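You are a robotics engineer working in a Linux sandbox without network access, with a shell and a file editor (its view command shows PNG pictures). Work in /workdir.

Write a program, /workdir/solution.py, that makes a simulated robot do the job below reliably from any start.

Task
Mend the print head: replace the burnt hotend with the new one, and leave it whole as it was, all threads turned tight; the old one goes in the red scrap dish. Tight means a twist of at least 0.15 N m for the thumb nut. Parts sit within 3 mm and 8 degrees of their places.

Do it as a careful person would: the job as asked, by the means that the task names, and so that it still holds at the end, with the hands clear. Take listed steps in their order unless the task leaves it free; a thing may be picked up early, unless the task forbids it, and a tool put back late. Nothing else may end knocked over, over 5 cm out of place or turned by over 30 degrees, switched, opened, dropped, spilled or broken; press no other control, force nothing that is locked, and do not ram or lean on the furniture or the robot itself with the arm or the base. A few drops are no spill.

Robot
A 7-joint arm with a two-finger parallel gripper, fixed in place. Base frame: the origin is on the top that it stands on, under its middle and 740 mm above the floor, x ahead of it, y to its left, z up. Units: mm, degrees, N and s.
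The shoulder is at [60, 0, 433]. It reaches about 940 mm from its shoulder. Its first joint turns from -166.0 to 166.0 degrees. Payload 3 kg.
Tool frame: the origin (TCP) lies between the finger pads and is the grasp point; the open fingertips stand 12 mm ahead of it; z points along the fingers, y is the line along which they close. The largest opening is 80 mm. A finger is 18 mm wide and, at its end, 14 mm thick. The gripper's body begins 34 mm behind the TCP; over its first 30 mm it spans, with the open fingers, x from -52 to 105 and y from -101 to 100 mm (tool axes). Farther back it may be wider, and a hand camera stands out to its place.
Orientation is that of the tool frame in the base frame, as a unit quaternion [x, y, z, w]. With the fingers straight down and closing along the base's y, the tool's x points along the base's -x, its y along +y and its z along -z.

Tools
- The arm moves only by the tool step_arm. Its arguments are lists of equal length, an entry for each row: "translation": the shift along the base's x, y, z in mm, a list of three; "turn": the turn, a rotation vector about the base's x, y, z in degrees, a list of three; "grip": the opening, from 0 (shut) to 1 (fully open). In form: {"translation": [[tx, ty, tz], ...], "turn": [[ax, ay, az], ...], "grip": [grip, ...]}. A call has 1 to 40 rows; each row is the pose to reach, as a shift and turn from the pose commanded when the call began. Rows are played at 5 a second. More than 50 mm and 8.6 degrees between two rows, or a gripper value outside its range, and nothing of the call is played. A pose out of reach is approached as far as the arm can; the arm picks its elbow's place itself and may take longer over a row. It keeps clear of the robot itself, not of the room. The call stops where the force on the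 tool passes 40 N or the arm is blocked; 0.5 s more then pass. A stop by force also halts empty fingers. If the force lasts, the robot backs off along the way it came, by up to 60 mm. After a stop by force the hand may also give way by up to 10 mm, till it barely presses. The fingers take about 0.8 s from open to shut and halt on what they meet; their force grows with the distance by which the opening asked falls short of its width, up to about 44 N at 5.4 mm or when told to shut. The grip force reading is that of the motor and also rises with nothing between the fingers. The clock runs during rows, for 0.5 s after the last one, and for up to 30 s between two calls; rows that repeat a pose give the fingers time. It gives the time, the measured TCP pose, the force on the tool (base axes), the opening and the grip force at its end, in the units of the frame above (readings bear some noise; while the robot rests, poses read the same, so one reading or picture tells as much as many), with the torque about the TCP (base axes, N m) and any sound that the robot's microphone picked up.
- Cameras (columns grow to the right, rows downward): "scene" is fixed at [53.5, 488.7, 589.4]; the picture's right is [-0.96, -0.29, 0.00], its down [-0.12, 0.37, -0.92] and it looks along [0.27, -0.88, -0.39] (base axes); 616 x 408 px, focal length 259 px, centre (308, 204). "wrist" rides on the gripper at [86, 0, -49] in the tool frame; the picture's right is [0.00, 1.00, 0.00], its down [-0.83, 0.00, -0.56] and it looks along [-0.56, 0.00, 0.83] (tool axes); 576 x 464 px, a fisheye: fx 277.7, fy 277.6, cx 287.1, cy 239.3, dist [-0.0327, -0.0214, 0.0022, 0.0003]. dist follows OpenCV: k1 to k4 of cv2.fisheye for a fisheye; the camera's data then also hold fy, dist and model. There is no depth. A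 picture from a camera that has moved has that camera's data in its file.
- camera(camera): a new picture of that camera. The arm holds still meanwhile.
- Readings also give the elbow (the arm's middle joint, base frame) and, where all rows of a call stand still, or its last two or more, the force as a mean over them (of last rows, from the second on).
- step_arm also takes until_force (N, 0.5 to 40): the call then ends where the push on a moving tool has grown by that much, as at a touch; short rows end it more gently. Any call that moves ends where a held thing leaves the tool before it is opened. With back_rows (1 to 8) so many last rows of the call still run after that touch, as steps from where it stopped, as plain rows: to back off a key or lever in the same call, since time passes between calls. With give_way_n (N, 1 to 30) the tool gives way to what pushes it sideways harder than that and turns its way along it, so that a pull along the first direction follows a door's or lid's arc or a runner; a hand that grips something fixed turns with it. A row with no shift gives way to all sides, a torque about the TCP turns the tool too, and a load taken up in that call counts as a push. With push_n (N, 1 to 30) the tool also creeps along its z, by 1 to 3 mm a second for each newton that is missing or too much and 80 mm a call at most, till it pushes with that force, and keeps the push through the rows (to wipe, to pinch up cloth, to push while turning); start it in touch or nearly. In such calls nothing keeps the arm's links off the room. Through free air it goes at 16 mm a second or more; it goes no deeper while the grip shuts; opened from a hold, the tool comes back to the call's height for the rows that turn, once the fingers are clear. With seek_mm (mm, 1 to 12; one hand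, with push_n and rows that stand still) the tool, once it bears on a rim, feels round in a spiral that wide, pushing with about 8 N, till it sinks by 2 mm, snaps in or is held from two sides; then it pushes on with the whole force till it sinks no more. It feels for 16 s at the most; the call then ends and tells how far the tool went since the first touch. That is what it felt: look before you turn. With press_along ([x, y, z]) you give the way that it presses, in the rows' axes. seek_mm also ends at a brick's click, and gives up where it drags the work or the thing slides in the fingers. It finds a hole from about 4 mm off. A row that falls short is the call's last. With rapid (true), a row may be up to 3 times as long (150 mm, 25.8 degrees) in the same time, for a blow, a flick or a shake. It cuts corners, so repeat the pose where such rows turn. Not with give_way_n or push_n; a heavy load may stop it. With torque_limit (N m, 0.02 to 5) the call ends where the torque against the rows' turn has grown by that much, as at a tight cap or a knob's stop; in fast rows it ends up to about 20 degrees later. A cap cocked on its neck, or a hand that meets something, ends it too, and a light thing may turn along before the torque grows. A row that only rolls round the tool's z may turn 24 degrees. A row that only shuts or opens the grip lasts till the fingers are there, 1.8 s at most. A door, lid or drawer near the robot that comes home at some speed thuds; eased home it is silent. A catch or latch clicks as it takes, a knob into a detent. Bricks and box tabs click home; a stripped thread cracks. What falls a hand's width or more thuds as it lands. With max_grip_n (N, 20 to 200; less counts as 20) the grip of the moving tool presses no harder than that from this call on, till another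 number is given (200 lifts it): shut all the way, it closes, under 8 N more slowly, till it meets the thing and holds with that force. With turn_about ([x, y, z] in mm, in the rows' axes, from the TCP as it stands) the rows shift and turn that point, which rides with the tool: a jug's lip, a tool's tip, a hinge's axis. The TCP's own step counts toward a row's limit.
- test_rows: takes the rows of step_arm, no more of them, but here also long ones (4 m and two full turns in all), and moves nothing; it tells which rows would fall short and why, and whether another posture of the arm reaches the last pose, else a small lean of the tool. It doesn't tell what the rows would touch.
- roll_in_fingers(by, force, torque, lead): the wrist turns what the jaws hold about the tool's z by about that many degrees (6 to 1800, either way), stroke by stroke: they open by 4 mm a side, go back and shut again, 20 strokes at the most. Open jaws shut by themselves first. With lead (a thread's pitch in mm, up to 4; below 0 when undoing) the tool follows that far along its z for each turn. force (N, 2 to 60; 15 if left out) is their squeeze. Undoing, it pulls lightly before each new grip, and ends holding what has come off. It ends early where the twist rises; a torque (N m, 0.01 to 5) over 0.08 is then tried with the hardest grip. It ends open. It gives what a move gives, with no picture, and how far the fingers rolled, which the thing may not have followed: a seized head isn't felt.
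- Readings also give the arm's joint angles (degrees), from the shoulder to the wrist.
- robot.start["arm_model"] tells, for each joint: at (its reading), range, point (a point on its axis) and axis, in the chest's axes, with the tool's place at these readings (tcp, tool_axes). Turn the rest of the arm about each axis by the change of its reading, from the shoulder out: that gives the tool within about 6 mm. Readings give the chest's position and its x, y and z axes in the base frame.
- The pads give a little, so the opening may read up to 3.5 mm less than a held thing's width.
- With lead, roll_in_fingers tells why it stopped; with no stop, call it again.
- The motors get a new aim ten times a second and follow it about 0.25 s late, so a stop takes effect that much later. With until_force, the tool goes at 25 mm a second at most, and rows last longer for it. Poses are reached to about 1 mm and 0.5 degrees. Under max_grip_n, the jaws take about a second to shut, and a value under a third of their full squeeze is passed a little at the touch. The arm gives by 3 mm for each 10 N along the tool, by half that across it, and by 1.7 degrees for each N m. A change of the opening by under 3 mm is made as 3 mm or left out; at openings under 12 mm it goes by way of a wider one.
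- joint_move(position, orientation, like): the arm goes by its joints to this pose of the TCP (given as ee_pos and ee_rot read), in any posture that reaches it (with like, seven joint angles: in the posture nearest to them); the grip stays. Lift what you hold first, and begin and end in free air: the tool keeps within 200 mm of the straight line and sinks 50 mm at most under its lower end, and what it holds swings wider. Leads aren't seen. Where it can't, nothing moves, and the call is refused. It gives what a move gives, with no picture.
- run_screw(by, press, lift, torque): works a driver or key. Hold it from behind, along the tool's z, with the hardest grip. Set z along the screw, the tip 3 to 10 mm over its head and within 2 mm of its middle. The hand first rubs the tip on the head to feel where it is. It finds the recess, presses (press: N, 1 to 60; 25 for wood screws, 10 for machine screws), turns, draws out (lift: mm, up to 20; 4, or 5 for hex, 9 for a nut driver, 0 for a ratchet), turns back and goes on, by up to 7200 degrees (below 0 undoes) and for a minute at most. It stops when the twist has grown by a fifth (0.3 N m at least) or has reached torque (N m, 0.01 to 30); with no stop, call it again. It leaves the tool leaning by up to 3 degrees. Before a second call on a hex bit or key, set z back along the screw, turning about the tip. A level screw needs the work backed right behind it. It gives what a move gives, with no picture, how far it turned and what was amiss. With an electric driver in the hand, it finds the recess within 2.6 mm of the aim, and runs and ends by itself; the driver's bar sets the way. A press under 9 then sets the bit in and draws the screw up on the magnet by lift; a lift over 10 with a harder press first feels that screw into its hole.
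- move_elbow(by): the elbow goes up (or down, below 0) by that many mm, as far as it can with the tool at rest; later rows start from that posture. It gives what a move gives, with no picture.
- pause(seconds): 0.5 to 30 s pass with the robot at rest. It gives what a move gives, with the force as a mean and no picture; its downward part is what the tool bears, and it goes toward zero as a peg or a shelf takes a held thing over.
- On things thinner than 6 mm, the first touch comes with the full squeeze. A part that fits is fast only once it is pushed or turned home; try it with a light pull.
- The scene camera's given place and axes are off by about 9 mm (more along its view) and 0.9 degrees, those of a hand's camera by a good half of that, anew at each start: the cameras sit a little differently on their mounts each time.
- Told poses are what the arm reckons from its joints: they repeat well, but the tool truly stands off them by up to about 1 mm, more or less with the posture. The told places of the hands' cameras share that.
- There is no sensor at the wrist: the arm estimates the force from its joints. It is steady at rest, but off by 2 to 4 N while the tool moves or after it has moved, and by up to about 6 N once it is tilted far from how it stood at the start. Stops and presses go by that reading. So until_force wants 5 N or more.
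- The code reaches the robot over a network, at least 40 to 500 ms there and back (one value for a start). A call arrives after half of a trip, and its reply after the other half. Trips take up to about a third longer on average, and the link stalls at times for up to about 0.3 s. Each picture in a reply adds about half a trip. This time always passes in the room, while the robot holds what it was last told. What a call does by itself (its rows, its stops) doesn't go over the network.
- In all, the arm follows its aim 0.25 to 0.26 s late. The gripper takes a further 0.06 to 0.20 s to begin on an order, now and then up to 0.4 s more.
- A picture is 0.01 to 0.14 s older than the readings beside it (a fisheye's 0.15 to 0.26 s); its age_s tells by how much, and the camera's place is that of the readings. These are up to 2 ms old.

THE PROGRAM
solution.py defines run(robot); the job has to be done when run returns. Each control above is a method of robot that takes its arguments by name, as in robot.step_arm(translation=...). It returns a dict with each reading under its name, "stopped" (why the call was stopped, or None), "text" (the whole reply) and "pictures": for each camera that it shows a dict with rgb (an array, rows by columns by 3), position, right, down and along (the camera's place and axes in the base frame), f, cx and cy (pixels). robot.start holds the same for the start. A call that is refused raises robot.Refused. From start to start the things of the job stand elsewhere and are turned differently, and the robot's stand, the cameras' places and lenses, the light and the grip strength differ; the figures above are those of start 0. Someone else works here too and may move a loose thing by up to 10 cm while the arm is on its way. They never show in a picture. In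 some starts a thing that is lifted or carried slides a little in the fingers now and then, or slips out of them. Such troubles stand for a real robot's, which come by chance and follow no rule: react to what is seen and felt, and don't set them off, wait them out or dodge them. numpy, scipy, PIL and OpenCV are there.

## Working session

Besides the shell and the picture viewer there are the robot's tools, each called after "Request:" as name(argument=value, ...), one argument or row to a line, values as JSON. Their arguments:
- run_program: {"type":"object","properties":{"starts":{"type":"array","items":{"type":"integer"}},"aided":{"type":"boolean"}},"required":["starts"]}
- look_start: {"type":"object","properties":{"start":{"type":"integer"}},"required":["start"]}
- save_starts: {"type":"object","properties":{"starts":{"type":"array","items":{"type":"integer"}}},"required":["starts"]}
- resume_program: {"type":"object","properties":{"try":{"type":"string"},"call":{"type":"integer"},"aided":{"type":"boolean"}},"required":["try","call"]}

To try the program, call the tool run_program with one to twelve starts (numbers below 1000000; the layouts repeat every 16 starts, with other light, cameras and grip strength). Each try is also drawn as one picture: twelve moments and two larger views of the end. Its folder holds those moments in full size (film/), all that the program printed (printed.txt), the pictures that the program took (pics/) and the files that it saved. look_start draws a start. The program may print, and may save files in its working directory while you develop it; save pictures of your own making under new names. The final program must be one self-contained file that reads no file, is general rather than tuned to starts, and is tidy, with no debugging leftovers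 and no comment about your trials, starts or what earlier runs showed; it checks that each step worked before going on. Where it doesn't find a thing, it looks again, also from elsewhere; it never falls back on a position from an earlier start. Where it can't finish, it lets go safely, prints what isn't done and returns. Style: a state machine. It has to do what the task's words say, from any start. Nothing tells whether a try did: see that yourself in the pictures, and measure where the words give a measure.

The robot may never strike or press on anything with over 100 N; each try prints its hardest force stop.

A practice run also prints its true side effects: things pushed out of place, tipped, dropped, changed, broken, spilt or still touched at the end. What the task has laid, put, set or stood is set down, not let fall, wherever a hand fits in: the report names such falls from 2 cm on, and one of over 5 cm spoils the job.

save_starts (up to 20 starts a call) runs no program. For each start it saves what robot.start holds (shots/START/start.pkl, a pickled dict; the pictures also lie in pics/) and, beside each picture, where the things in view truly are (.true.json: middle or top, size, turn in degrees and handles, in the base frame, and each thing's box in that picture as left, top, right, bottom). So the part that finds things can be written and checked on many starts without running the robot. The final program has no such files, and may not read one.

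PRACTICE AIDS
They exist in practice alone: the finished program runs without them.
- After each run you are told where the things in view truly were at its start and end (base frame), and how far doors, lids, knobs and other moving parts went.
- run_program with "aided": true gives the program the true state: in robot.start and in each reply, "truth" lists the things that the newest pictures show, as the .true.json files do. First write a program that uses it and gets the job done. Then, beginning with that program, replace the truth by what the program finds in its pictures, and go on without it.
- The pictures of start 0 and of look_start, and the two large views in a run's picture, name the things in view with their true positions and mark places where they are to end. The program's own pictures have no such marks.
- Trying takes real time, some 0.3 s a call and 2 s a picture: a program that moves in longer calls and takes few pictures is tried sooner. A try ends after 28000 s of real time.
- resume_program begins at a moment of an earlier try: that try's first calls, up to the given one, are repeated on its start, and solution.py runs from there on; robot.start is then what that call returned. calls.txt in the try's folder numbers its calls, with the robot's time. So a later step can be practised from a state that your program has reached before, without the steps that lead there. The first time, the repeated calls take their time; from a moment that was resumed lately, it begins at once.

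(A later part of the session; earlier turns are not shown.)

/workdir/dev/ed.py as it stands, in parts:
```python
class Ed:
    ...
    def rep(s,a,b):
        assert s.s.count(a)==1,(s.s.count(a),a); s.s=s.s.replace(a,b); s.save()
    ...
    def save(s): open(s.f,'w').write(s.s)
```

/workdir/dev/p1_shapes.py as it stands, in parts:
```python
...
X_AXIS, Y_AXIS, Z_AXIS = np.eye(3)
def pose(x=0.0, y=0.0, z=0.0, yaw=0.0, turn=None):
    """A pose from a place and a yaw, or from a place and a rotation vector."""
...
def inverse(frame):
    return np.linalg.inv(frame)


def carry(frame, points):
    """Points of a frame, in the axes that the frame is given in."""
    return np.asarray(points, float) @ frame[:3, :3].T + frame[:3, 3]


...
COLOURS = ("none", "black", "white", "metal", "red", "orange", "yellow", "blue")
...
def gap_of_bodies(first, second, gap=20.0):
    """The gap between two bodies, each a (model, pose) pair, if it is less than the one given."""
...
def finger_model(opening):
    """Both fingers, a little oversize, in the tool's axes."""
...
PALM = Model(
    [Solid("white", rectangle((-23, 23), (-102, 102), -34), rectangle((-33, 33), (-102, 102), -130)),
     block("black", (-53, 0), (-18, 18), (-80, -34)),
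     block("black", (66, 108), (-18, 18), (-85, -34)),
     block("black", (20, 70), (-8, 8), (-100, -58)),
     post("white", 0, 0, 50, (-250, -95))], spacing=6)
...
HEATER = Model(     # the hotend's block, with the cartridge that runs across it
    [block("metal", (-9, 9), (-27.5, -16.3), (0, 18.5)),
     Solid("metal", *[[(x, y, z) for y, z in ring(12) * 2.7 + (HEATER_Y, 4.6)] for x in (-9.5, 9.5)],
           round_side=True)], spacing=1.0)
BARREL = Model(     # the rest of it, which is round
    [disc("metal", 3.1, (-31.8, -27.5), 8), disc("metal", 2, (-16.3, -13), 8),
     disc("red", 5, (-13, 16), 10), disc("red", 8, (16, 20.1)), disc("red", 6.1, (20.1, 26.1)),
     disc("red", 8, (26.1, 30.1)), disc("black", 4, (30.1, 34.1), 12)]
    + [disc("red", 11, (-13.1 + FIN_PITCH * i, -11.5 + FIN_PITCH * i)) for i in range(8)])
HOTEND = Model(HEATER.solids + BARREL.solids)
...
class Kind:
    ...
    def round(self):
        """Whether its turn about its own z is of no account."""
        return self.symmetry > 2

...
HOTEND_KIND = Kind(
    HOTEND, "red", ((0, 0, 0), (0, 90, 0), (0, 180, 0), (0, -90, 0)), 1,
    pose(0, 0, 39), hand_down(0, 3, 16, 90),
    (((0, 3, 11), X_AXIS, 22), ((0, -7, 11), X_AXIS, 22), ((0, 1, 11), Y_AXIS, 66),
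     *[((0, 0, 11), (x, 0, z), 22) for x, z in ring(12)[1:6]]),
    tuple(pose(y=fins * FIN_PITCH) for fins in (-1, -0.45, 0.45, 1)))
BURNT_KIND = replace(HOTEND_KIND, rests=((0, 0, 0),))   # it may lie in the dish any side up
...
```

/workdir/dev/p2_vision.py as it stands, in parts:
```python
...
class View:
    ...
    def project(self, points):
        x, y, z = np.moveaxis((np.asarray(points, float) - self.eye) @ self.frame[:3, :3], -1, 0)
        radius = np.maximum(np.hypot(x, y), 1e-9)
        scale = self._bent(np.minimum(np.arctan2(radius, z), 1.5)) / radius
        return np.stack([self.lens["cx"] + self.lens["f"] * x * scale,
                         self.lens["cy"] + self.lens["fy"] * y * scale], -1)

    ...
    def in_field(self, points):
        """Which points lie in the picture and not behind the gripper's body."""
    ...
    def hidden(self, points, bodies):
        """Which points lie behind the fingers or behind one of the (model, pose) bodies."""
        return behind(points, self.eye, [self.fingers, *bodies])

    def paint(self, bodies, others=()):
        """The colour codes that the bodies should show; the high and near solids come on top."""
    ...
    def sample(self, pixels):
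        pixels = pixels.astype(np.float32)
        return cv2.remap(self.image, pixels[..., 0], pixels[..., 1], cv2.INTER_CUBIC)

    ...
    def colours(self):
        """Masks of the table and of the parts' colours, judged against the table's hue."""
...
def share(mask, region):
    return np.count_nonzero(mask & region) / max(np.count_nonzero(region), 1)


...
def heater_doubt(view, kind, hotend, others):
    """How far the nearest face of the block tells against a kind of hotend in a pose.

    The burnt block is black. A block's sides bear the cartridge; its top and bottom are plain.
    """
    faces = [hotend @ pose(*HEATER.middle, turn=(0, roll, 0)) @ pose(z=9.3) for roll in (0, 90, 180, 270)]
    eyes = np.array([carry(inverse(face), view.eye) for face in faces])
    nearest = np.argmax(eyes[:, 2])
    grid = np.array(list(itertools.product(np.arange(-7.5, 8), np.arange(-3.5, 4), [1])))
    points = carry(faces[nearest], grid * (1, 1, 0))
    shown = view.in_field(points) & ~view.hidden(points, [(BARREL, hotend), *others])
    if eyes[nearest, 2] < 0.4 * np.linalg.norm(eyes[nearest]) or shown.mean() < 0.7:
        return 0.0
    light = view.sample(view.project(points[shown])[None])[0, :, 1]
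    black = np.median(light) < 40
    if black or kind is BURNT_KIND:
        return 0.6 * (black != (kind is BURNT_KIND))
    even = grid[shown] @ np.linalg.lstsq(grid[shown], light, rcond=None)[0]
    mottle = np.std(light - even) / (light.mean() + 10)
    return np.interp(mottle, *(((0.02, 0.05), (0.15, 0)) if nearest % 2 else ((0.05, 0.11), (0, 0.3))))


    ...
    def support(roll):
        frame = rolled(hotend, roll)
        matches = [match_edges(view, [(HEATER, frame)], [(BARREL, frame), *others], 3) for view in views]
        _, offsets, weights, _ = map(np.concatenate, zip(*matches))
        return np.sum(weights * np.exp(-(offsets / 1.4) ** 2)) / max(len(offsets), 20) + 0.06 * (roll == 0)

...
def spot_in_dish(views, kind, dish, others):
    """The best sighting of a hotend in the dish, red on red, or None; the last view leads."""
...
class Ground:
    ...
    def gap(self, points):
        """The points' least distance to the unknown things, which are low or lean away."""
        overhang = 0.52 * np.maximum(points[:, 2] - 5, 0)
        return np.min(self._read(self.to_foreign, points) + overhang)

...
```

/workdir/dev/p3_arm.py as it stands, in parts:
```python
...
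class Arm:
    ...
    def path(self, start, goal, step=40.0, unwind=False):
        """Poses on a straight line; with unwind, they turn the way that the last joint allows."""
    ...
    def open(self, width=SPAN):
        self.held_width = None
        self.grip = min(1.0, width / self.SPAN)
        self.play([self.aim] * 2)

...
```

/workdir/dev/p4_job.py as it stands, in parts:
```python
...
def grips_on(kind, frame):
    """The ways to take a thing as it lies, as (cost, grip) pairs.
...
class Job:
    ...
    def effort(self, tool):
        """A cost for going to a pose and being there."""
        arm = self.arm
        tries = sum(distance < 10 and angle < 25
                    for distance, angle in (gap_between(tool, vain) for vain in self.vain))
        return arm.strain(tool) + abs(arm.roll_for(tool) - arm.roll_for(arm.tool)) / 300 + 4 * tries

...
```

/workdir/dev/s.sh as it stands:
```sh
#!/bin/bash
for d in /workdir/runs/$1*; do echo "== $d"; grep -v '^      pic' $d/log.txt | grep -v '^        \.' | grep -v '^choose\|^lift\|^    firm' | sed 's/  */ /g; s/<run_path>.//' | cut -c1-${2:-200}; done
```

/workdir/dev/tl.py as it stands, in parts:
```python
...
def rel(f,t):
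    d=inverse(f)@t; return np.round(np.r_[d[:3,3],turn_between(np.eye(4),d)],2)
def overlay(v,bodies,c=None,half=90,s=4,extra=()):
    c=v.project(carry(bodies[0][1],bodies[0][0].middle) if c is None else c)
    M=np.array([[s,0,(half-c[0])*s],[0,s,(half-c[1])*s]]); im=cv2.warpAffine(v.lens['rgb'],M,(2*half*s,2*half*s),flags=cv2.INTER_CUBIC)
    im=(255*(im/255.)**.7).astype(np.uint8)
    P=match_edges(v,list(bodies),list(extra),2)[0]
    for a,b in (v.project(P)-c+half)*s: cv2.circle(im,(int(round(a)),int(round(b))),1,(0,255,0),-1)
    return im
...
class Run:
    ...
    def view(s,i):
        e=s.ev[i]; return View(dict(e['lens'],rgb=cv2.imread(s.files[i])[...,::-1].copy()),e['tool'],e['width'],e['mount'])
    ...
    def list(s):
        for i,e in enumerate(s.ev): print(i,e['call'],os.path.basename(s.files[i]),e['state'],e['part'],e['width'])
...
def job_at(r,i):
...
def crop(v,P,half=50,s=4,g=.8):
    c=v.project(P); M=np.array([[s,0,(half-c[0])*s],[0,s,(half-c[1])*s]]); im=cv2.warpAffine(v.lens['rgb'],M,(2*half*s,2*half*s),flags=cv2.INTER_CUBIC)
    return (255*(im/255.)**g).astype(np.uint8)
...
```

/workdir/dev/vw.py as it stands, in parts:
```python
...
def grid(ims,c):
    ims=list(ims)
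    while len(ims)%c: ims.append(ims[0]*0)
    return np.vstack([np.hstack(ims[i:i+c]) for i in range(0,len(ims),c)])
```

```bash
cd /workdir/dev && ls ../runs | tr '\n' ' ' | tail -c 1500; echo; for r in $(ls ../runs | grep -E '_start(4|20|100|116)$'); do echo $r; ./s.sh $r 170 | grep -E 'gripped new|shove|TROUBLE|Done|head \[' | head -12; done; ./s.sh 041_start119 170 | grep -v 'reviewed\|0.0 0.0 UNSURE' | sed -n '/pick_up new/,/verify new/p' | head -90
```

```text
002_start1 004_start14 005_start14 006_start14 007_start14 008_start14 009_start0 009_start1 009_start2 009_start3 009_start4 009_start5 009_start6 009_start7 010_start10 010_start11 010_start12 010_start13 010_start14 010_start15 010_start8 010_start9 011_start14 012_start14 013_start14 014_start14 015_start14 016_start14 017_start14 018_start14 019_start14 020_start0 021_start0 022_start14 023_start14 024_start14 025_start14 026_start0 026_start1 026_start2 026_start4 027_start1 027_start10 027_start3 027_start4 027_start5 027_start6 027_start8 027_start9 028_start10 028_start11 028_start12 028_start13 028_start15 028_start16 028_start4 028_start6 029_start10 029_start13 029_start4 029_start6 030_start10 030_start13 030_start4 030_start6 031_start10 032_start10 032_start13 032_start4 032_start6 033_start10 033_start13 033_start4 033_start6 034_start10 035_start10 036_start10 037_start10 038_start10 038_start100 038_start101 038_start102 038_start103 038_start104 038_start105 038_start106 038_start107 038_start4 038_start6 038_start7 039_start101 039_start102 039_start103 039_start104 039_start105 039_start106 039_start107 039_start7 040_start101 040_start107 040_start108 040_start110 040_start111 040_start7 040_start96 040_start97 040_start98 040_start99 041_start112 041_start113 041_start114 041_start115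 041_start116 041_start117 041_start118 041_start119 041_start120 041_start121 041_start122 041_start123 
009_start4
026_start4
 head [216.78 632.1 0. -0. -0. 45.27] mount [-0.07 -1.75 10.13 -0.29 0.5 0.18] [0.7 0.73 0.57 0.73 0.57]
TROUBLE Trouble: the fingers have no room to take it
TROUBLE Trouble: the fingers have no room to take it
TROUBLE Trouble: the fingers have no room to take it
TROUBLE Trouble: the fingers have no room to take it
TROUBLE Trouble: the fingers have no room to take it
TROUBLE Trouble: the fingers have no room to take it
027_start4
 head [216.76 632.25 0. -0. -0. 45.14] mount [ 0. -1.81 10.14 -0.32 0.45 0.31] [0.7 0.74 0.58 0.74 0.58]
TROUBLE Trouble: the arm was held up (stopped in row 5: the force on the tool passed its limit at 49 N (the readings are from after the stop); the commanded pose is now t
TROUBLE Trouble: the fingers have no room to take it
TROUBLE Trouble: the fingers have no room to take it
TROUBLE Trouble: the arm was held up (stopped in row 5: the force on the tool passed its limit at 46 N (the readings are from after the stop); the commanded pose is now t
TROUBLE Trouble: the fingers have no room to take it
TROUBLE Trouble: the fingers have no room to take it
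028_start4
 head [216.9 632.36 0. -0. -0. 45.06] mount [ 0.01 -1.73 10.21 -0.31 0.39 0.35] [0.69 0.72 0.58 0.73 0.58]
TROUBLE Trouble: it has slipped out of the fingers
 gripped new hotend [-0.09 0.04 0. -0. -0. -0. ] 67.2 [ 1.1 -0.6 0.6]
TROUBLE Trouble: it has to be taken anew
 gripped new hotend [-0. 0. -0.1 -0. -0. 0. ] 20.5 [ 0.4 -1.9 0.2]
TROUBLE Trouble: its thread does not take
TROUBLE Trouble: it does not get tight
TROUBLE Trouble: the fingers have no room to take it
TROUBLE Trouble: the fingers have no room to take it
TROUBLE Trouble: the fingers have no room to take it
TROUBLE Trouble: the fingers have no room to take it
TROUBLE Trouble: the fingers have no room to take it
029_start4
 head [216.88 632.21 0. -0. -0. 45.02] mount [ 0.08 -1.8 10.17 -0.29 0.4 0.41] [0.66 0.72 0.57 0.72 0.54]
TROUBLE Trouble: it has slipped out of the fingers (test)
 gripped new hotend [ 0.34 -0.02 -0.19 -0.38 -0.24 -0.05] 67.2 [ 0.3 -1.3 0.4]
TROUBLE Trouble: it has to be taken anew
 gripped new hotend [ 0.04 -0.1 0. -0. 0. 0.16] 20.5 [ 1.5 -1. -0.4]
TROUBLE Trouble: it has slipped out of the fingers (test)
shove new hotend call 140 t 429.7
 shove [ 15.28 -103.8 -0.04 0. 0. -50.61] [ 58.74 -107.23 15.96 -109.58 142.8 0.01] [-120.74 32.35 0. ]
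TROUBLE Trouble: it was hemmed in, and has been pushed
shove new hotend call 156 t 473.2
 shove [-61.59 -98.08 -0.25 0. -0. 58.35] [-87.46 -54.37 15.75 -46.59 173.87 0.01] [ 62.5 -108.25 -0. ]
TROUBLE Trouble: it was hemmed in, and has been pushed
030_start4
 head [216.73 632.36 0. -0. -0. 45.04] mount [ 0.04 -1.71 10.04 -0.27 0.43 0.37] [0.67 0.72 0.57 0.72 0.54]
TROUBLE Trouble: it has slipped out of the fingers (test)
 gripped new hotend [-0.31 0.11 0.3 -0.01 0.09 -0.42] 67.2 [ 1.1 -0.9 -1. ]
TROUBLE Trouble: it has slipped out of the fingers
shove new hotend call 148 t 481.6
TROUBLE Trouble: the fingers have no room to get at it
shove new hotend call 161 t 524.0
TROUBLE Trouble: the fingers have no room to get at it
shove new hotend call 174 t 568.6
TROUBLE Trouble: the fingers have no room to get at it
shove new hotend call 187 t 613.8
TROUBLE Trouble: the fingers have no room to get at it
032_start4
 head [216.64 632.18 0. -0. -0. 45.2 ] mount [ 0.08 -1.72 10.23 -0.28 0.48 0.22] [0.71 0.72 0.57 0.72 0.54]
 gripped new hotend [ 0.18 -0.5 0.1 0.1 0.06 0.01] 67.2 [ 0.8 -0.2 -0.3]
TROUBLE Trouble: it has to be taken anew
 gripped new hotend [-0. -0. 0.1 -0. 0. -0. ] 20.5 [1.5 0.9 0.2]
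TROUBLE Trouble: it has to be taken anew
TROUBLE Trouble: it has slipped out of the fingers (test)
shove clamp call 672 t 1548.6
 shove [ 3.41 -77.56 -0.49 0.01 -0. 8.35] [ 50.17 -91.56 15.6 -127.28 127.28 0. ] [-155. 0. -0.]
TROUBLE Trouble: it was hemmed in, and has been pushed
shove clamp call 690 t 1607.3
 shove [ -0.75 -72.14 -0.43 0.01 0. 3.26] [ 46.52 -61.02 18.35 -145.57 84.04 25.67] [-30.31 -17.5 -0. ]
TROUBLE Trouble: it was hemmed in, and has been pushed
033_start4
 head [216.65 632.08 0. -0. -0. 45.08] mount [ 0.2 -1.88 10.2 -0.31 0.43 0.34] [0.66 0.72 0.57 0.71 0.55]
 gripped new hotend [ 0. -0. 0.1 0. 0. -0. ] 67.2 [ 1. -0.4 0.6]
TROUBLE Trouble: it has to be taken anew
 gripped new hotend [-0. -0. 0.1 -0. 0. -0. ] 20.5 [ 1. -0.9 0.2]
TROUBLE Trouble: the arm was held up (stopped in row 6: the held thing left the tool; the commanded pose is now the measured one)
038_start100
038_start4
041_start116
 head [216.26 631.91 -0. -0. -0. 45.26] mount [ -4.43 -0.51 -11.21 -0.3 0.2 0.24] [0.65 0.68 0.57 0.71 0.57]
shove new hotend call 103 t 356.4
TROUBLE Trouble: the fingers have no room to get at it
shove new hotend call 111 t 396.7
TROUBLE Trouble: the fingers have no room to get at it
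shove new hotend call 119 t 437.2
TROUBLE Trouble: the fingers have no room to get at it
shove new hotend call 127 t 472.8
TROUBLE Trouble: the fingers have no room to get at it
shove new hotend call 138 t 519.2
TROUBLE Trouble: the fingers have no room to get at it
 gripped new hotend [-0.11 0.07 0.1 0.1 0.06 0.01] 67.2 [0.8 1.8 0.1]
pick_up new hotend call 105 t 372.7
 sight scrap dish [209.07 -4.87 0.1 0.01 -0. 31. ] 0.38 0.93 
 sight new hotend [ 219.43 -7.52 12.11 -10.92 -101.61 -15.2 ] 0.46 0.54 askew won; lying NONE
make_room new hotend call 108 t 379.4
shove new hotend call 108 t 379.4
TROUBLE Trouble: the fingers have no room to get at it
recover new hotend call 108 t 379.4
locate new hotend call 109 t 401.8
 sight scrap dish [210.01 -3.77 -0.03 0.01 -0. 31.47] 0.35 0.93 
 sight scrap dish [210.11 -3.09 -0.15 0.01 0. 31.2 ] 0.41 0.92 
 sight new hotend [199.29 1.26 12.55 11.55 90.94 -9.56] 0.44 0.47 askew won; lying [227.14 -48.97 -0.01 0. 0. -52.2 ] 0.03 0.58 UNSURE
pick_up new hotend call 114 t 408.4
 sight scrap dish [209.42 -2.07 0.03 0. -0. 31.16] 0.29 0.92 
 sight new hotend [209.65 -0.31 1.27 1.27 1.39 -13.83] 0.63 0.42 askew won; lying [233.21 -40.17 21.92 159.88 -76.45 8.37] 0.1 -0.17 UNSURE
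 sight scrap dish [210.36 -4.57 0.05 0.02 0.01 31. ] 0.41 0.9 
 sight new hotend NONE
 sight scrap dish [210.17 -3.59 0.16 0. -0. 31.34] 0.35 0.92 
 sight new hotend [209.72 -2.16 4.03 -1.21 -2.7 -15.66] 0.6 0.37 askew won; lying NONE
 sight scrap dish [209.93 -4.87 -0.05 0.02 0.02 31.06] 0.41 0.92 
 sight new hotend NONE
 sight scrap dish [210.14 -3.79 0.16 0. -0. 31.13] 0.34 0.93 
 sight new hotend [209.65 -2.19 4.03 -1.21 -2.7 -15.65] 0.6 0.42 askew won; lying NONE
 sight scrap dish [210.06 -4.27 0.19 0.01 0.01 31.06] 0.36 0.9 
 sight new hotend NONE
 sight scrap dish [210.34 -4.22 0.08 0.01 -0. 30.87] 0.45 0.92 
 sight new hotend [210.96 3.3 0.95 -3.39 0.21 -16.12] 0.48 0.5 askew won; lying NONE
 sight scrap dish [210.23 -4.33 -0.04 0.01 0.01 30.62] 0.36 0.89 
 sight new hotend NONE
 sight scrap dish [209.61 -3.98 0.14 0. -0. 30.69] 0.31 0.92 
 sight new hotend [198.65 -7.25 4.13 -8.13 -1.84 20.16] 0.12 -0.09 UNSURE askew won; lying [ 245.45 -46.25 17.14 -124.77 64.17 66.35] 0.03 -0.12 UNSURE
 sight scrap dish [209.66 -2.48 -0.01 0. 0. 30.82] 0.32 0.93 
 sight new hotend NONE
 sight scrap dish [211.48 -3. 0.15 0. 0. 30.63] 0.33 0.92 
 sight thumb nut [ 100.21 -202.24 0. 0. 0. -11.52] 0.74 0.66 
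 sight fan duct [ -50.5 -201.42 -0.23 0. 0.01 -15.66] 0.69 0.69 
 sight new hotend [ 36.99 -117.73 0. -0. 0. -29.72] 0.61 0.84 
 sight thumb nut [ 100.86 -200.22 -0.3 0.01 -0.01 -21.79] 0.59 0.87 
 sight fan duct [ -48.93 -200.37 -0.09 -0. 0. -14.53] 0.59 0.76 
 sight new hotend [ 37.68 -116.99 -0.11 0. 0. -29.5 ] 0.74 0.81 
TROUBLE Trouble: it looks different each time
recover new hotend call 149 t 515.2
pick_up new hotend call 150 t 521.6
 sight thumb nut [ 100.78 -199.59 -0.28 0.01 -0. 25.64] 0.56 0.73 
 sight fan duct [ -48.74 -199.64 -0.23 0. 0.01 -14.61] 0.65 0.74 
 sight new hotend [ 37.86 -116.57 -0.17 0. 0. -29.51] 0.75 0.86 
 sight thumb nut [ 100.79 -200.29 -0.37 0. -0.01 23.19] 0.59 0.86 
 sight fan duct [ -48.97 -200.4 -0.09 -0. 0.01 -14.52] 0.59 0.76 
 sight new hotend [ 37.54 -117.06 -0.18 0.01 0. -29.52] 0.78 0.8 
 gripped new hotend [ 0.04 -0.04 0.12 -0.37 0.3 0. ] 20.6 [ 0.8 1. -0.5]
insert new hotend call 162 t 550.1
 held new hotend [-0.05 0.34 -0.45 0.17 -0.11 0.09] vs usual [ 0.09 0.15 -0.72 0.02 -0.09 -0.05] 0.62 0.6 
 tried [-0. -0. 0. 0.] -> [ 0.12 0.53 3.1 -0.3 ] [-0.1 1.2 -2.4]
 walls [ 0.91 -0.22 0.98] [ 0.59 0.87 2.6 -0.39 -0. -0.2 ]
 seated new hotend [ 0.4 1.13 -0.61 -0.24 -0.07 -0.2 ] from goal [ 0.4 1.13 -0.61 -0.24 -0.07 -0.2 ] [ 0.8 -0.7 0.2]
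verify new hotend call 176 t 572.9grep: /workdir/runs/009_start4/log.txt: No such file or directory
grep: /workdir/runs/038_start100/log.txt: No such file or directory
grep: /workdir/runs/038_start4/log.txt: No such file or directory
```

```bash
cd /workdir/dev && ./s.sh 041_start119 170 | grep  'new hotend\|burnt\|^[a-z]' | head -50; cat > t9.py <<'EOF'
exec(open('/workdir/dev/tl.py').read())
r=Run('041_start119')
idx=[i for i,e in enumerate(r.ev) if e['state'] in('pick_up','locate') and e['part'] in ('new hotend','burnt hotend')]
print([(i,r.ev[i]['call']) for i in idx])
ims=[]
for i in idx[:12]:
    v=r.view(i)
    ims.append(crop(v,carry(r.ev[i]['head'],(210,-2,10)),half=75,s=3,g=1))
save('a',grid(ims,4))
EOF
python t9.py
```

```text
find_head call 0 t 0.0
measure_head call 4 t 3.7
survey call 19 t 23.4
 sight new hotend [ 37.42 -115.71 -0.01 0. 0. -28.7 ] 0.58 0.83 
take_off fan duct call 22 t 28.9
park fan duct call 30 t 45.2
 sight new hotend NONE
 reviewed new hotend 0.54 UNKNOWN
locate new hotend call 37 t 59.0
 sight new hotend [ 37.71 -117.02 -0.33 0. 0. -29.56] 0.66 0.83 | askew [ 28.47 -110.62 6.91 45.46 86.63 3.02] 0.36 0.79 
take_off thumb nut call 43 t 68.3
park thumb nut call 62 t 284.7
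 sight new hotend [ 37.03 -96.82 19.43 165.51 -14.03 60.24] 0.22 0.91 
 reviewed new hotend 0.38 TABLE
take_off clamp call 70 t 308.7
park clamp call 79 t 323.8
take_off burnt hotend call 86 t 338.3
 gripped burnt hotend [-0.23 -0.45 -0.18 -0.31 -0.13 -0.25] 20.6 [-1.4 2.2 0.5]
discard burnt hotend call 94 t 353.8
 held burnt hotend [ 0.23 0.36 -0.42 0.32 -0.01 0.28] vs usual [ 0.23 0.36 -0.42 0.32 -0.01 0.28] 0.61 0.66 
locate burnt hotend call 101 t 368.8
 sight new hotend [ 218.95 -7.37 12.08 -10.71 -101.64 -15.06] 0.53 0.51 askew won; lying [ 38.98 -100.1 22. -176.85 33.53 0. ] 0.27 0.17 UNSURE
 reviewed new hotend 0.82 ASKEW
pick_up new hotend call 105 t 372.7
 sight new hotend [ 219.43 -7.52 12.11 -10.92 -101.61 -15.2 ] 0.46 0.54 askew won; lying NONE
make_room new hotend call 108 t 379.4
shove new hotend call 108 t 379.4
recover new hotend call 108 t 379.4
locate new hotend call 109 t 401.8
 sight new hotend [199.29 1.26 12.55 11.55 90.94 -9.56] 0.44 0.47 askew won; lying [227.14 -48.97 -0.01 0. 0. -52.2 ] 0.03 0.58 UNSURE
pick_up new hotend call 114 t 408.4
 sight new hotend [209.65 -0.31 1.27 1.27 1.39 -13.83] 0.63 0.42 askew won; lying [233.21 -40.17 21.92 159.88 -76.45 8.37] 0.1 -0.17 UNSURE
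 sight new hotend NONE
 sight new hotend [209.72 -2.16 4.03 -1.21 -2.7 -15.66] 0.6 0.37 askew won; lying NONE
 sight new hotend NONE
 sight new hotend [209.65 -2.19 4.03 -1.21 -2.7 -15.65] 0.6 0.42 askew won; lying NONE
 sight new hotend NONE
 sight new hotend [210.96 3.3 0.95 -3.39 0.21 -16.12] 0.48 0.5 askew won; lying NONE
 sight new hotend NONE
 sight new hotend [198.65 -7.25 4.13 -8.13 -1.84 20.16] 0.12 -0.09 UNSURE askew won; lying [ 245.45 -46.25 17.14 -124.77 64.17 66.35] 0.03 -0.12 UNSURE
 sight new hotend NONE
 sight new hotend [ 36.99 -117.73 0. -0. 0. -29.72] 0.61 0.84 
 sight new hotend [ 37.68 -116.99 -0.11 0. 0. -29.5 ] 0.74 0.81 
recover new hotend call 149 t 515.2
pick_up new hotend call 150 t 521.6
 sight new hotend [ 37.86 -116.57 -0.17 0. 0. -29.51] 0.75 0.86 
 sight new hotend [ 37.54 -117.06 -0.18 0.01 0. -29.52] 0.78 0.8 
 gripped new hotend [ 0.04 -0.04 0.12 -0.37 0.3 0. ] 20.6 [ 0.8 1. -0.5]
insert new hotend call 162 t 550.1
 held new hotend [-0.05 0.34 -0.45 0.17 -0.11 0.09] vs usual [ 0.09 0.15 -0.72 0.02 -0.09 -0.05] 0.62 0.6 
[(9, 41), (10, 43), (16, 105), (17, 108), (18, 112), (19, 114), (20, 117), (21, 120), (22, 123), (23, 126), (24, 129), (25, 132), (26, 135), (27, 138), (28, 141), (29, 143), (30, 146), (31, 149), (32, 154), (33, 157)]
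```

View /workdir/view/a.png

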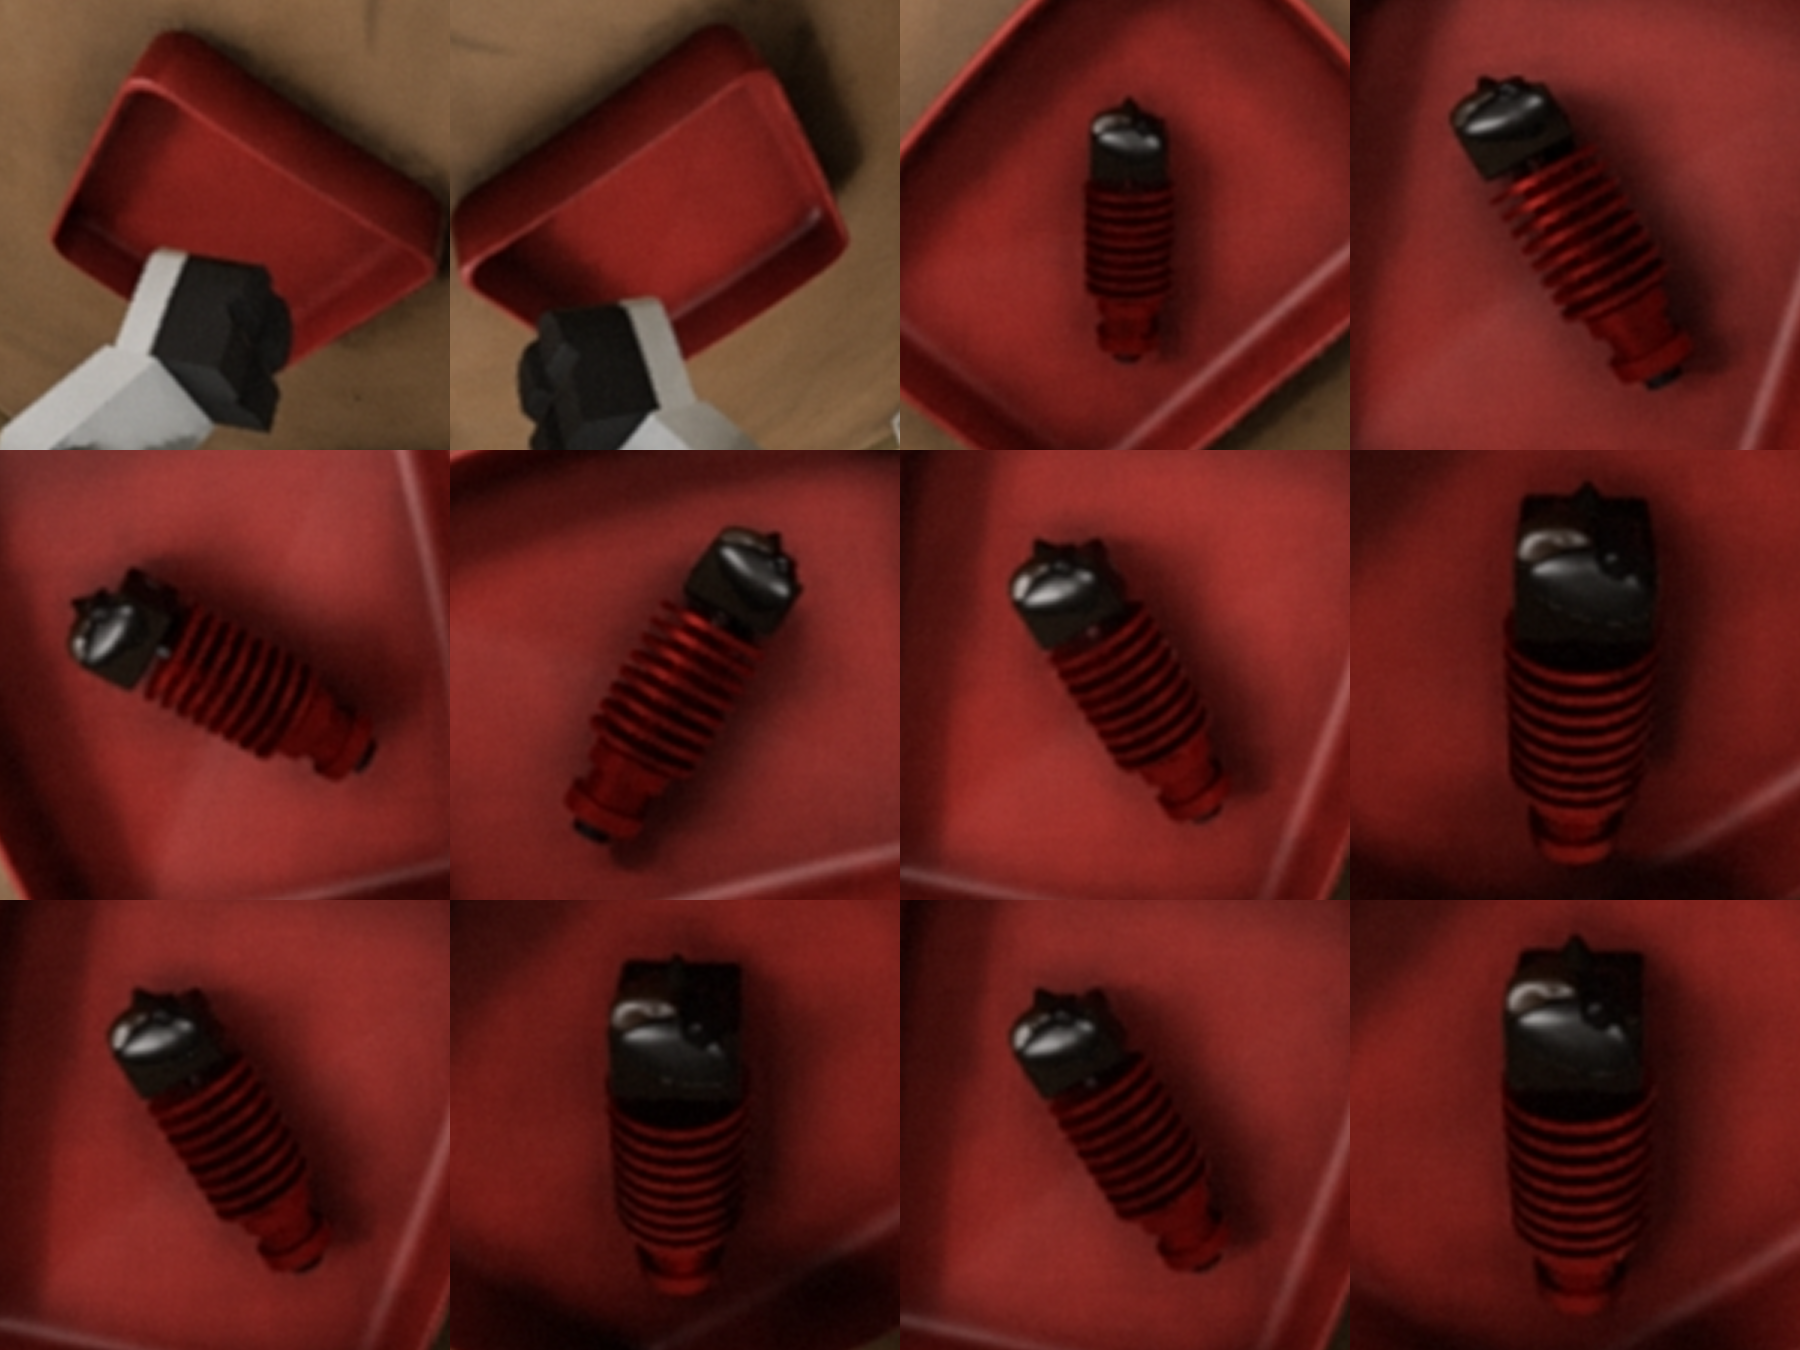

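```bash
cd /workdir/dev && cat > t10.py <<'EOF'
exec(open('/workdir/dev/tl.py').read())
def stats(view,hotend,others):
    faces = [hotend @ pose(*HEATER.middle, turn=(0, roll, 0)) @ pose(z=9.3) for roll in (0, 90, 180, 270)]
    eyes = np.array([carry(inverse(face), view.eye) for face in faces])
    nearest = np.argmax(eyes[:, 2])
    grid = np.array(list(itertools.product(np.arange(-7.5, 8), np.arange(-3.5, 4), [1])))
    points = carry(faces[nearest], grid * (1, 1, 0))
    shown = view.in_field(points) & ~view.hidden(points, [(BARREL, hotend), *others])
    if eyes[nearest, 2] < 0.4 * np.linalg.norm(eyes[nearest]) or shown.mean() < 0.7: return None
    light = view.sample(view.project(points[shown])[None])[0, :, 1]
    m=(view.paint([(HEATER,hotend)],[(BARREL,hotend)])==COLOURS.index('metal'))&view.valid
    return (*np.percentile(light,(15,25,50)), share(view.colours['black'],m), np.median(view.image[m][:,1]))
out={'new':[],'old':[]}
for d in sorted(glob.glob('/workdir/runs/04[01]_*')):
    try: r=Run(os.path.basename(d))
    except Exception: continue
    row={'new':[],'old':[]}
    for i,e in enumerate(r.ev[:-1]):
        n=r.ev[i+1]
        if e['state']=='pick_up' and e['part']=='new hotend' and n['state'] in('pick_up','insert') and n['hold'] is None or e['state']=='insert' and e['part']=='new hotend':
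            f=n['things']['new hotend'][0] if e['state']=='pick_up' else e['tool']@e['hold']
            if np.linalg.norm((f-e['things']['scrap dish'][0])[:2,3])<50: continue
            s=stats(r.view(i),f,[])
            if s: row['new'].append(s)
        if e['part']=='burnt hotend' and e['state'] in('discard','locate') or e['state']=='inspect':
            f=e['tool']@e['hold'] if e['state']=='discard' else e['things']['burnt hotend'][0]
            s=stats(r.view(i),f,[])
            if s: row['old'].append(s)
    if row['new'] and row['old']:
        a,b=np.array(row['new']),np.array(row['old'])
        print(os.path.basename(d),'new',np.r_[a[:,:3].min(0),a[:,3].max(),a[:,4].min()].round(1),'old',np.r_[b[:,:3].max(0),b[:,3].min(),b[:,4].max()].round(1))
EOF
python t10.py; sed -n 312,345p p2_vision.py
```

```text
040_start101 new [86.9 87.8 89.3  0.1 74.3] old [12.2 14.8 24.   0.7 13.6]
040_start107 new [94.3 95.3 97.2  0.1 76.2] old [14.1 15.6 20.5  0.8 16.6]
040_start108 new [96.9 97.5 98.9  0.1 81.9] old [16.7 19.6 27.4  0.5 23.7]
040_start110 new [77.  77.8 79.   0.2 76.9] old [13.  15.1 20.5  0.8 17. ]
040_start111 new [91.9 92.3 93.7  0.1 83.3] old [13.4 16.8 22.6  0.8 21.6]
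040_start96 new [85.3 85.7 86.7  0.  71.9] old [14.4 17.3 24.7  0.8 21.4]
040_start97 new [76.5 77.2 79.1  0.1 75.5] old [16.7 22.1 27.5  0.8 20.6]
040_start98 new [95.6 96.4 97.8  0.  80.4] old [15.5 17.9 21.   0.7 20.8]
040_start99 new [88.3 90.  92.6  0.1 78.8] old [15.  16.5 19.4  0.3 47.4]
041_start112 new [80.6 81.6 83.2  0.  77.2] old [ 7.  10.4 22.9  0.6 13.3]
041_start113 new [91.5 92.6 94.2  0.1 84.1] old [17.8 21.6 24.   0.7 21. ]
041_start114 new [103.7 104.8 106.2   0.   79.6] old [18.5 20.1 26.5  0.7 26. ]
041_start115 new [79.4 80.2 81.6  0.2 73.2] old [ 4.4  7.9 12.2  0.5 30.7]
041_start116 new [66.4 66.8 67.8  0.2 67.5] old [20.7 22.7 32.   0.7 22.5]
041_start117 new [81.  82.2 83.9  0.1 77. ] old [13.4 16.5 26.9  0.7 16.5]
041_start118 new [79.9 81.2 82.7  0.1 73.6] old [17.7 20.  24.5  0.7 19.5]
041_start119 new [85.  86.4 87.9  0.  74. ] old [15.  16.3 34.5  0.6 22.9]
041_start121 new [87.8 88.9 90.7  0.  71.1] old [15.9 18.7 23.3  0.7 23.4]
041_start122 new [89.1 90.1 91.   0.  75.7] old [19.4 21.3 24.6  0.7 21.3]
041_start123 new [93.5 94.8 96.6  0.2 74.1] old [14.  15.4 20.8  0.8 19.4]
def agreement(views, kind, frame, others):
    """How well the colours in the views agree with a thing in a pose, from 0 to 1.

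    In front of another body of its colour, they tell neither for it nor against it.
    """
    code = COLOURS.index(kind.colour)
    alike = [body for body in others if any(solid.code == code for solid in body[0].solids)]
    hits = faults = 0
    for view in views:
        painted, seen = view.paint([(kind.model, frame)], others), view.colours[kind.colour]
        body = (painted > 0) & (painted < OTHER) & view.valid
        expected = (painted == code) & view.valid
        missing = expected & ~seen
        stray = seen & grown(body, 25) & ~expected & ~grown(painted == code + OTHER, 4)
        moot = 0.45 * np.count_nonzero(expected & seen & (view.paint(alike) == code)) if alike else 0
        hits += np.count_nonzero(expected & seen) - moot
        faults += (np.count_nonzero(missing) - 0.7 * np.count_nonzero(missing & view.colours["black"])
                   + np.count_nonzero(stray) + moot
                   + 0.5 * np.count_nonzero(body & ~expected & view.colours["table"]))
    return hits / max(hits + faults, 60)


def climb(views, kind, frame, steps, others, axes=np.eye(3)):
    """Move a pose along the axes, and turn it about them, while the colours agree better."""
    score = agreement(views, kind, frame, others)
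    moves = [sign * row for row in np.diag(steps) if row.any() for sign in (1, -1)]
    for scale in (1, 1, 0.5, 0.5, 0.25, 0.25):
        for move in moves:
            step = scale * np.concatenate([axes @ move[:3], axes @ move[3:]])
            for _ in range(6):
                moved = nudged(frame, step, carry(frame, kind.model.middle))
                moved_score = agreement(views, kind, moved, others)
                if moved_score <= score + 1e-3:
                    break
```

```bash
cd /workdir/dev && python - <<'EOF'
from ed import Ed
e=Ed('p1_shapes.py')
e.rep("""    (((0, 3, 11), X_AXIS, 22), ((0, -7, 11), X_AXIS, 22), ((0, 1, 11), Y_AXIS, 66),
""","""    (((0, 3, 11), X_AXIS, 22), ((0, -7, 11), X_AXIS, 22),
     *[((0, 1, 11), carry(pose(yaw=yaw), Y_AXIS), 66) for yaw in (0, -6, 6)],
""")
e=Ed('p2_vision.py')
e.rep("    black = np.median(light) < 40\n","    black = np.percentile(light, 25) < 40\n")
e.rep("The burnt block is black. A block's sides","The burnt block is black, but glossy. A block's sides")
EOF
cat ed.py; grep -n "glossy" p2_vision.py; cat > t9.py <<'EOF'
exec(open('/workdir/dev/tl.py').read())
r=Run('041_start116')
j=job_at(r,16)
part=j.new
bodies=j.bodies(part)
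res=[]
def parts(tool,opening):
    out={}
    for nm,(model,spare) in dict(f=(finger_model(round(opening)),0),p=(PALM,3)).items():
        pts=carry(tool,model.points)
        out[nm+'z']=pts[:,2].min()-spare if spare or pts[:,2].min()<2 else 99
        out[nm+'g']=j.ground.gap(pts)-3*spare
        out[nm+'b']=min(gap_of_bodies((model,tool),b)-spare for b in bodies)
    return out
for cost,g in grips_on(part.kind,part.frame):
    if j.effort(g.tool)>50: continue
    ps=[parts(g.tool@pose(z=-b),g.opening) for b in (0,20,50)]
    d={k:min(p[k] for p in ps) for k in ps[0]}
    res.append((min(d.values()),cost,g,d))
res.sort(key=lambda t:-t[0])
for m,c,g,d in res[:12]:
    t=inverse(j.head)@g.tool
    print(round(m,1),round(c,1),g.width,g.opening,np.round(t[:3,3]),np.round(t[:3,2],2),np.round(t[:3,0],2),round(j.effort(g.tool),1),{k:int(v) for k,v in d.items()})
r=Run('041_start119')
for i in range(16,27):
    j=job_at(r,i); v=r.view(i)
    s=spot_in_dish([v],HOTEND_KIND,j.dish.frame,j.bodies(j.new))
    print(i, s and (s.support.round(2),round(s.agreement,2),s.sure))
EOF
python t9.py
```

```text
class Ed:
    def __init__(s,f): s.f='/workdir/dev/'+f; s.s=open(s.f).read()
    def rep(s,a,b):
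        assert s.s.count(a)==1,(s.s.count(a),a); s.s=s.s.replace(a,b); s.save()
    def span(s,a,b,new):
        i=s.s.index(a); assert s.s.count(a)==1,a; j=s.s.index(b,i+1); s.s=s.s[:i]+new+s.s[j:]; s.save()
    def save(s): open(s.f,'w').write(s.s)
382:    The burnt block is black, but glossy. A block's sides bear the cartridge; its top and bottom are plain.
2.2 4.6 66 80.0 [20. 91. 16.] [-0.11 -0.22 -0.97] [-0.44 -0.87  0.24] 0.1 {'fz': 99, 'fg': 47, 'fb': 4, 'pz': 33, 'pg': 20, 'pb': 2}
2.2 5.2 66 74 [20. 91. 16.] [-0.11 -0.22 -0.97] [-0.44 -0.87  0.24] 0.1 {'fz': 99, 'fg': 48, 'fb': 2, 'pz': 33, 'pg': 20, 'pb': 2}
1.9 4.2 66 80.0 [18. 88. 17.] [-0.11 -0.22 -0.97] [-0.44 -0.87  0.24] 0.1 {'fz': 99, 'fg': 50, 'fb': 3, 'pz': 33, 'pg': 24, 'pb': 1}
1.2 4.3 66 80.0 [18. 87. 16.] [-0.11 -0.22 -0.97] [-0.44 -0.87  0.24] 0.1 {'fz': 99, 'fg': 51, 'fb': 3, 'pz': 33, 'pg': 24, 'pb': 1}
1.0 4.5 66 80.0 [19. 91. 16.] [-0.09 -0.23 -0.97] [-0.34 -0.91  0.24] 0.1 {'fz': 99, 'fg': 52, 'fb': 7, 'pz': 33, 'pg': 20, 'pb': 0}
1.0 5.1 66 74 [19. 91. 16.] [-0.09 -0.23 -0.97] [-0.34 -0.91  0.24] 0.1 {'fz': 99, 'fg': 53, 'fb': 4, 'pz': 33, 'pg': 20, 'pb': 0}
1.0 4.1 66 80.0 [18. 88. 17.] [-0.09 -0.23 -0.97] [-0.34 -0.91  0.24] 0.1 {'fz': 99, 'fg': 55, 'fb': 6, 'pz': 33, 'pg': 24, 'pb': 0}
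1.0 4.7 66 74 [18. 88. 17.] [-0.09 -0.23 -0.97] [-0.34 -0.91  0.24] 0.1 {'fz': 99, 'fg': 55, 'fb': 3, 'pz': 33, 'pg': 24, 'pb': 0}
1.0 4.2 66 80.0 [18. 87. 16.] [-0.09 -0.23 -0.97] [-0.34 -0.91  0.24] 0.1 {'fz': 99, 'fg': 56, 'fb': 5, 'pz': 33, 'pg': 24, 'pb': 0}
1.0 4.8 66 74 [18. 87. 16.] [-0.09 -0.23 -0.97] [-0.34 -0.91  0.24] 0.1 {'fz': 99, 'fg': 56, 'fb': 3, 'pz': 33, 'pg': 24, 'pb': 0}
0.8 4.8 66 74 [18. 88. 17.] [-0.11 -0.22 -0.97] [-0.44 -0.87  0.24] 0.1 {'fz': 99, 'fg': 51, 'fb': 0, 'pz': 33, 'pg': 24, 'pb': 1}
0.3 4.9 66 74 [18. 87. 16.] [-0.11 -0.22 -0.97] [-0.44 -0.87  0.24] 0.1 {'fz': 99, 'fg': 52, 'fb': 0, 'pz': 33, 'pg': 24, 'pb': 1}
16 (np.float64(0.74), np.float64(-0.08), np.False_)
17 None
18 None
19 (np.float64(0.65), np.float64(0.55), np.True_)
20 (np.float64(0.65), np.float64(0.24), np.True_)
21 None
22 (np.float64(0.42), np.float64(0.39), np.False_)
23 None
24 (np.float64(0.69), np.float64(0.38), np.True_)
25 None
26 (np.float64(0.76), np.float64(0.15), np.True_)
```

```bash
cd /workdir/dev && python - <<'EOF'
from ed import Ed
e=Ed('p2_vision.py')
e.rep("return 0.6 * (black != (kind is BURNT_KIND))","return float(black != (kind is BURNT_KIND))")
EOF
cat > t9.py <<'EOF'
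exec(open('/workdir/dev/tl.py').read())
r=Run('041_start119')
ims=[]
for i in range(16,28):
    j=job_at(r,i); v=r.view(i)
    s=spot_in_dish([v],HOTEND_KIND,j.dish.frame,j.bodies(j.new))
    if s:
        m=(v.paint([(HEATER,s.frame)],[(BARREL,s.frame)])==COLOURS.index('metal'))&v.valid
        print(i, (s.support.round(2),round(s.agreement,2),s.sure), rel(j.head,s.frame), heater_doubt(v,HOTEND_KIND,s.frame,j.bodies(j.new)), share(v.colours['black'],m))
        ims.append(overlay(v,[(HOTEND,s.frame)],half=75,s=3))
save('a',grid(ims,3))
EOF
python t9.py
```

```text
16 (np.float64(0.74), np.float64(-0.48), np.False_) [209.62  -0.01   1.51   1.24   0.26 -15.73] 1.0 0.7857142857142857
19 (np.float64(0.65), np.float64(0.55), np.True_) [207.99  -0.87   2.76   0.45   3.66 -15.5 ] 0.0 0.762982689747004
20 (np.float64(0.65), np.float64(0.24), np.True_) [199.96   2.27  11.01  12.38  84.71 -11.16] 0.0 0.7981330221703618
22 (np.float64(0.42), np.float64(0.39), np.False_) [213.09  -3.72  -3.1    1.63 -14.5  -10.98] 0.0 0.6652482269503546
24 (np.float64(0.69), np.float64(0.38), np.True_) [210.33  -0.55   1.46   1.39  -0.3  -14.98] 0.0 0.773220747889023
26 (np.float64(0.76), np.float64(0.15), np.True_) [210.2   -0.61   0.89   0.92  -1.82 -15.67] 0.0 0.7927519818799547
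```

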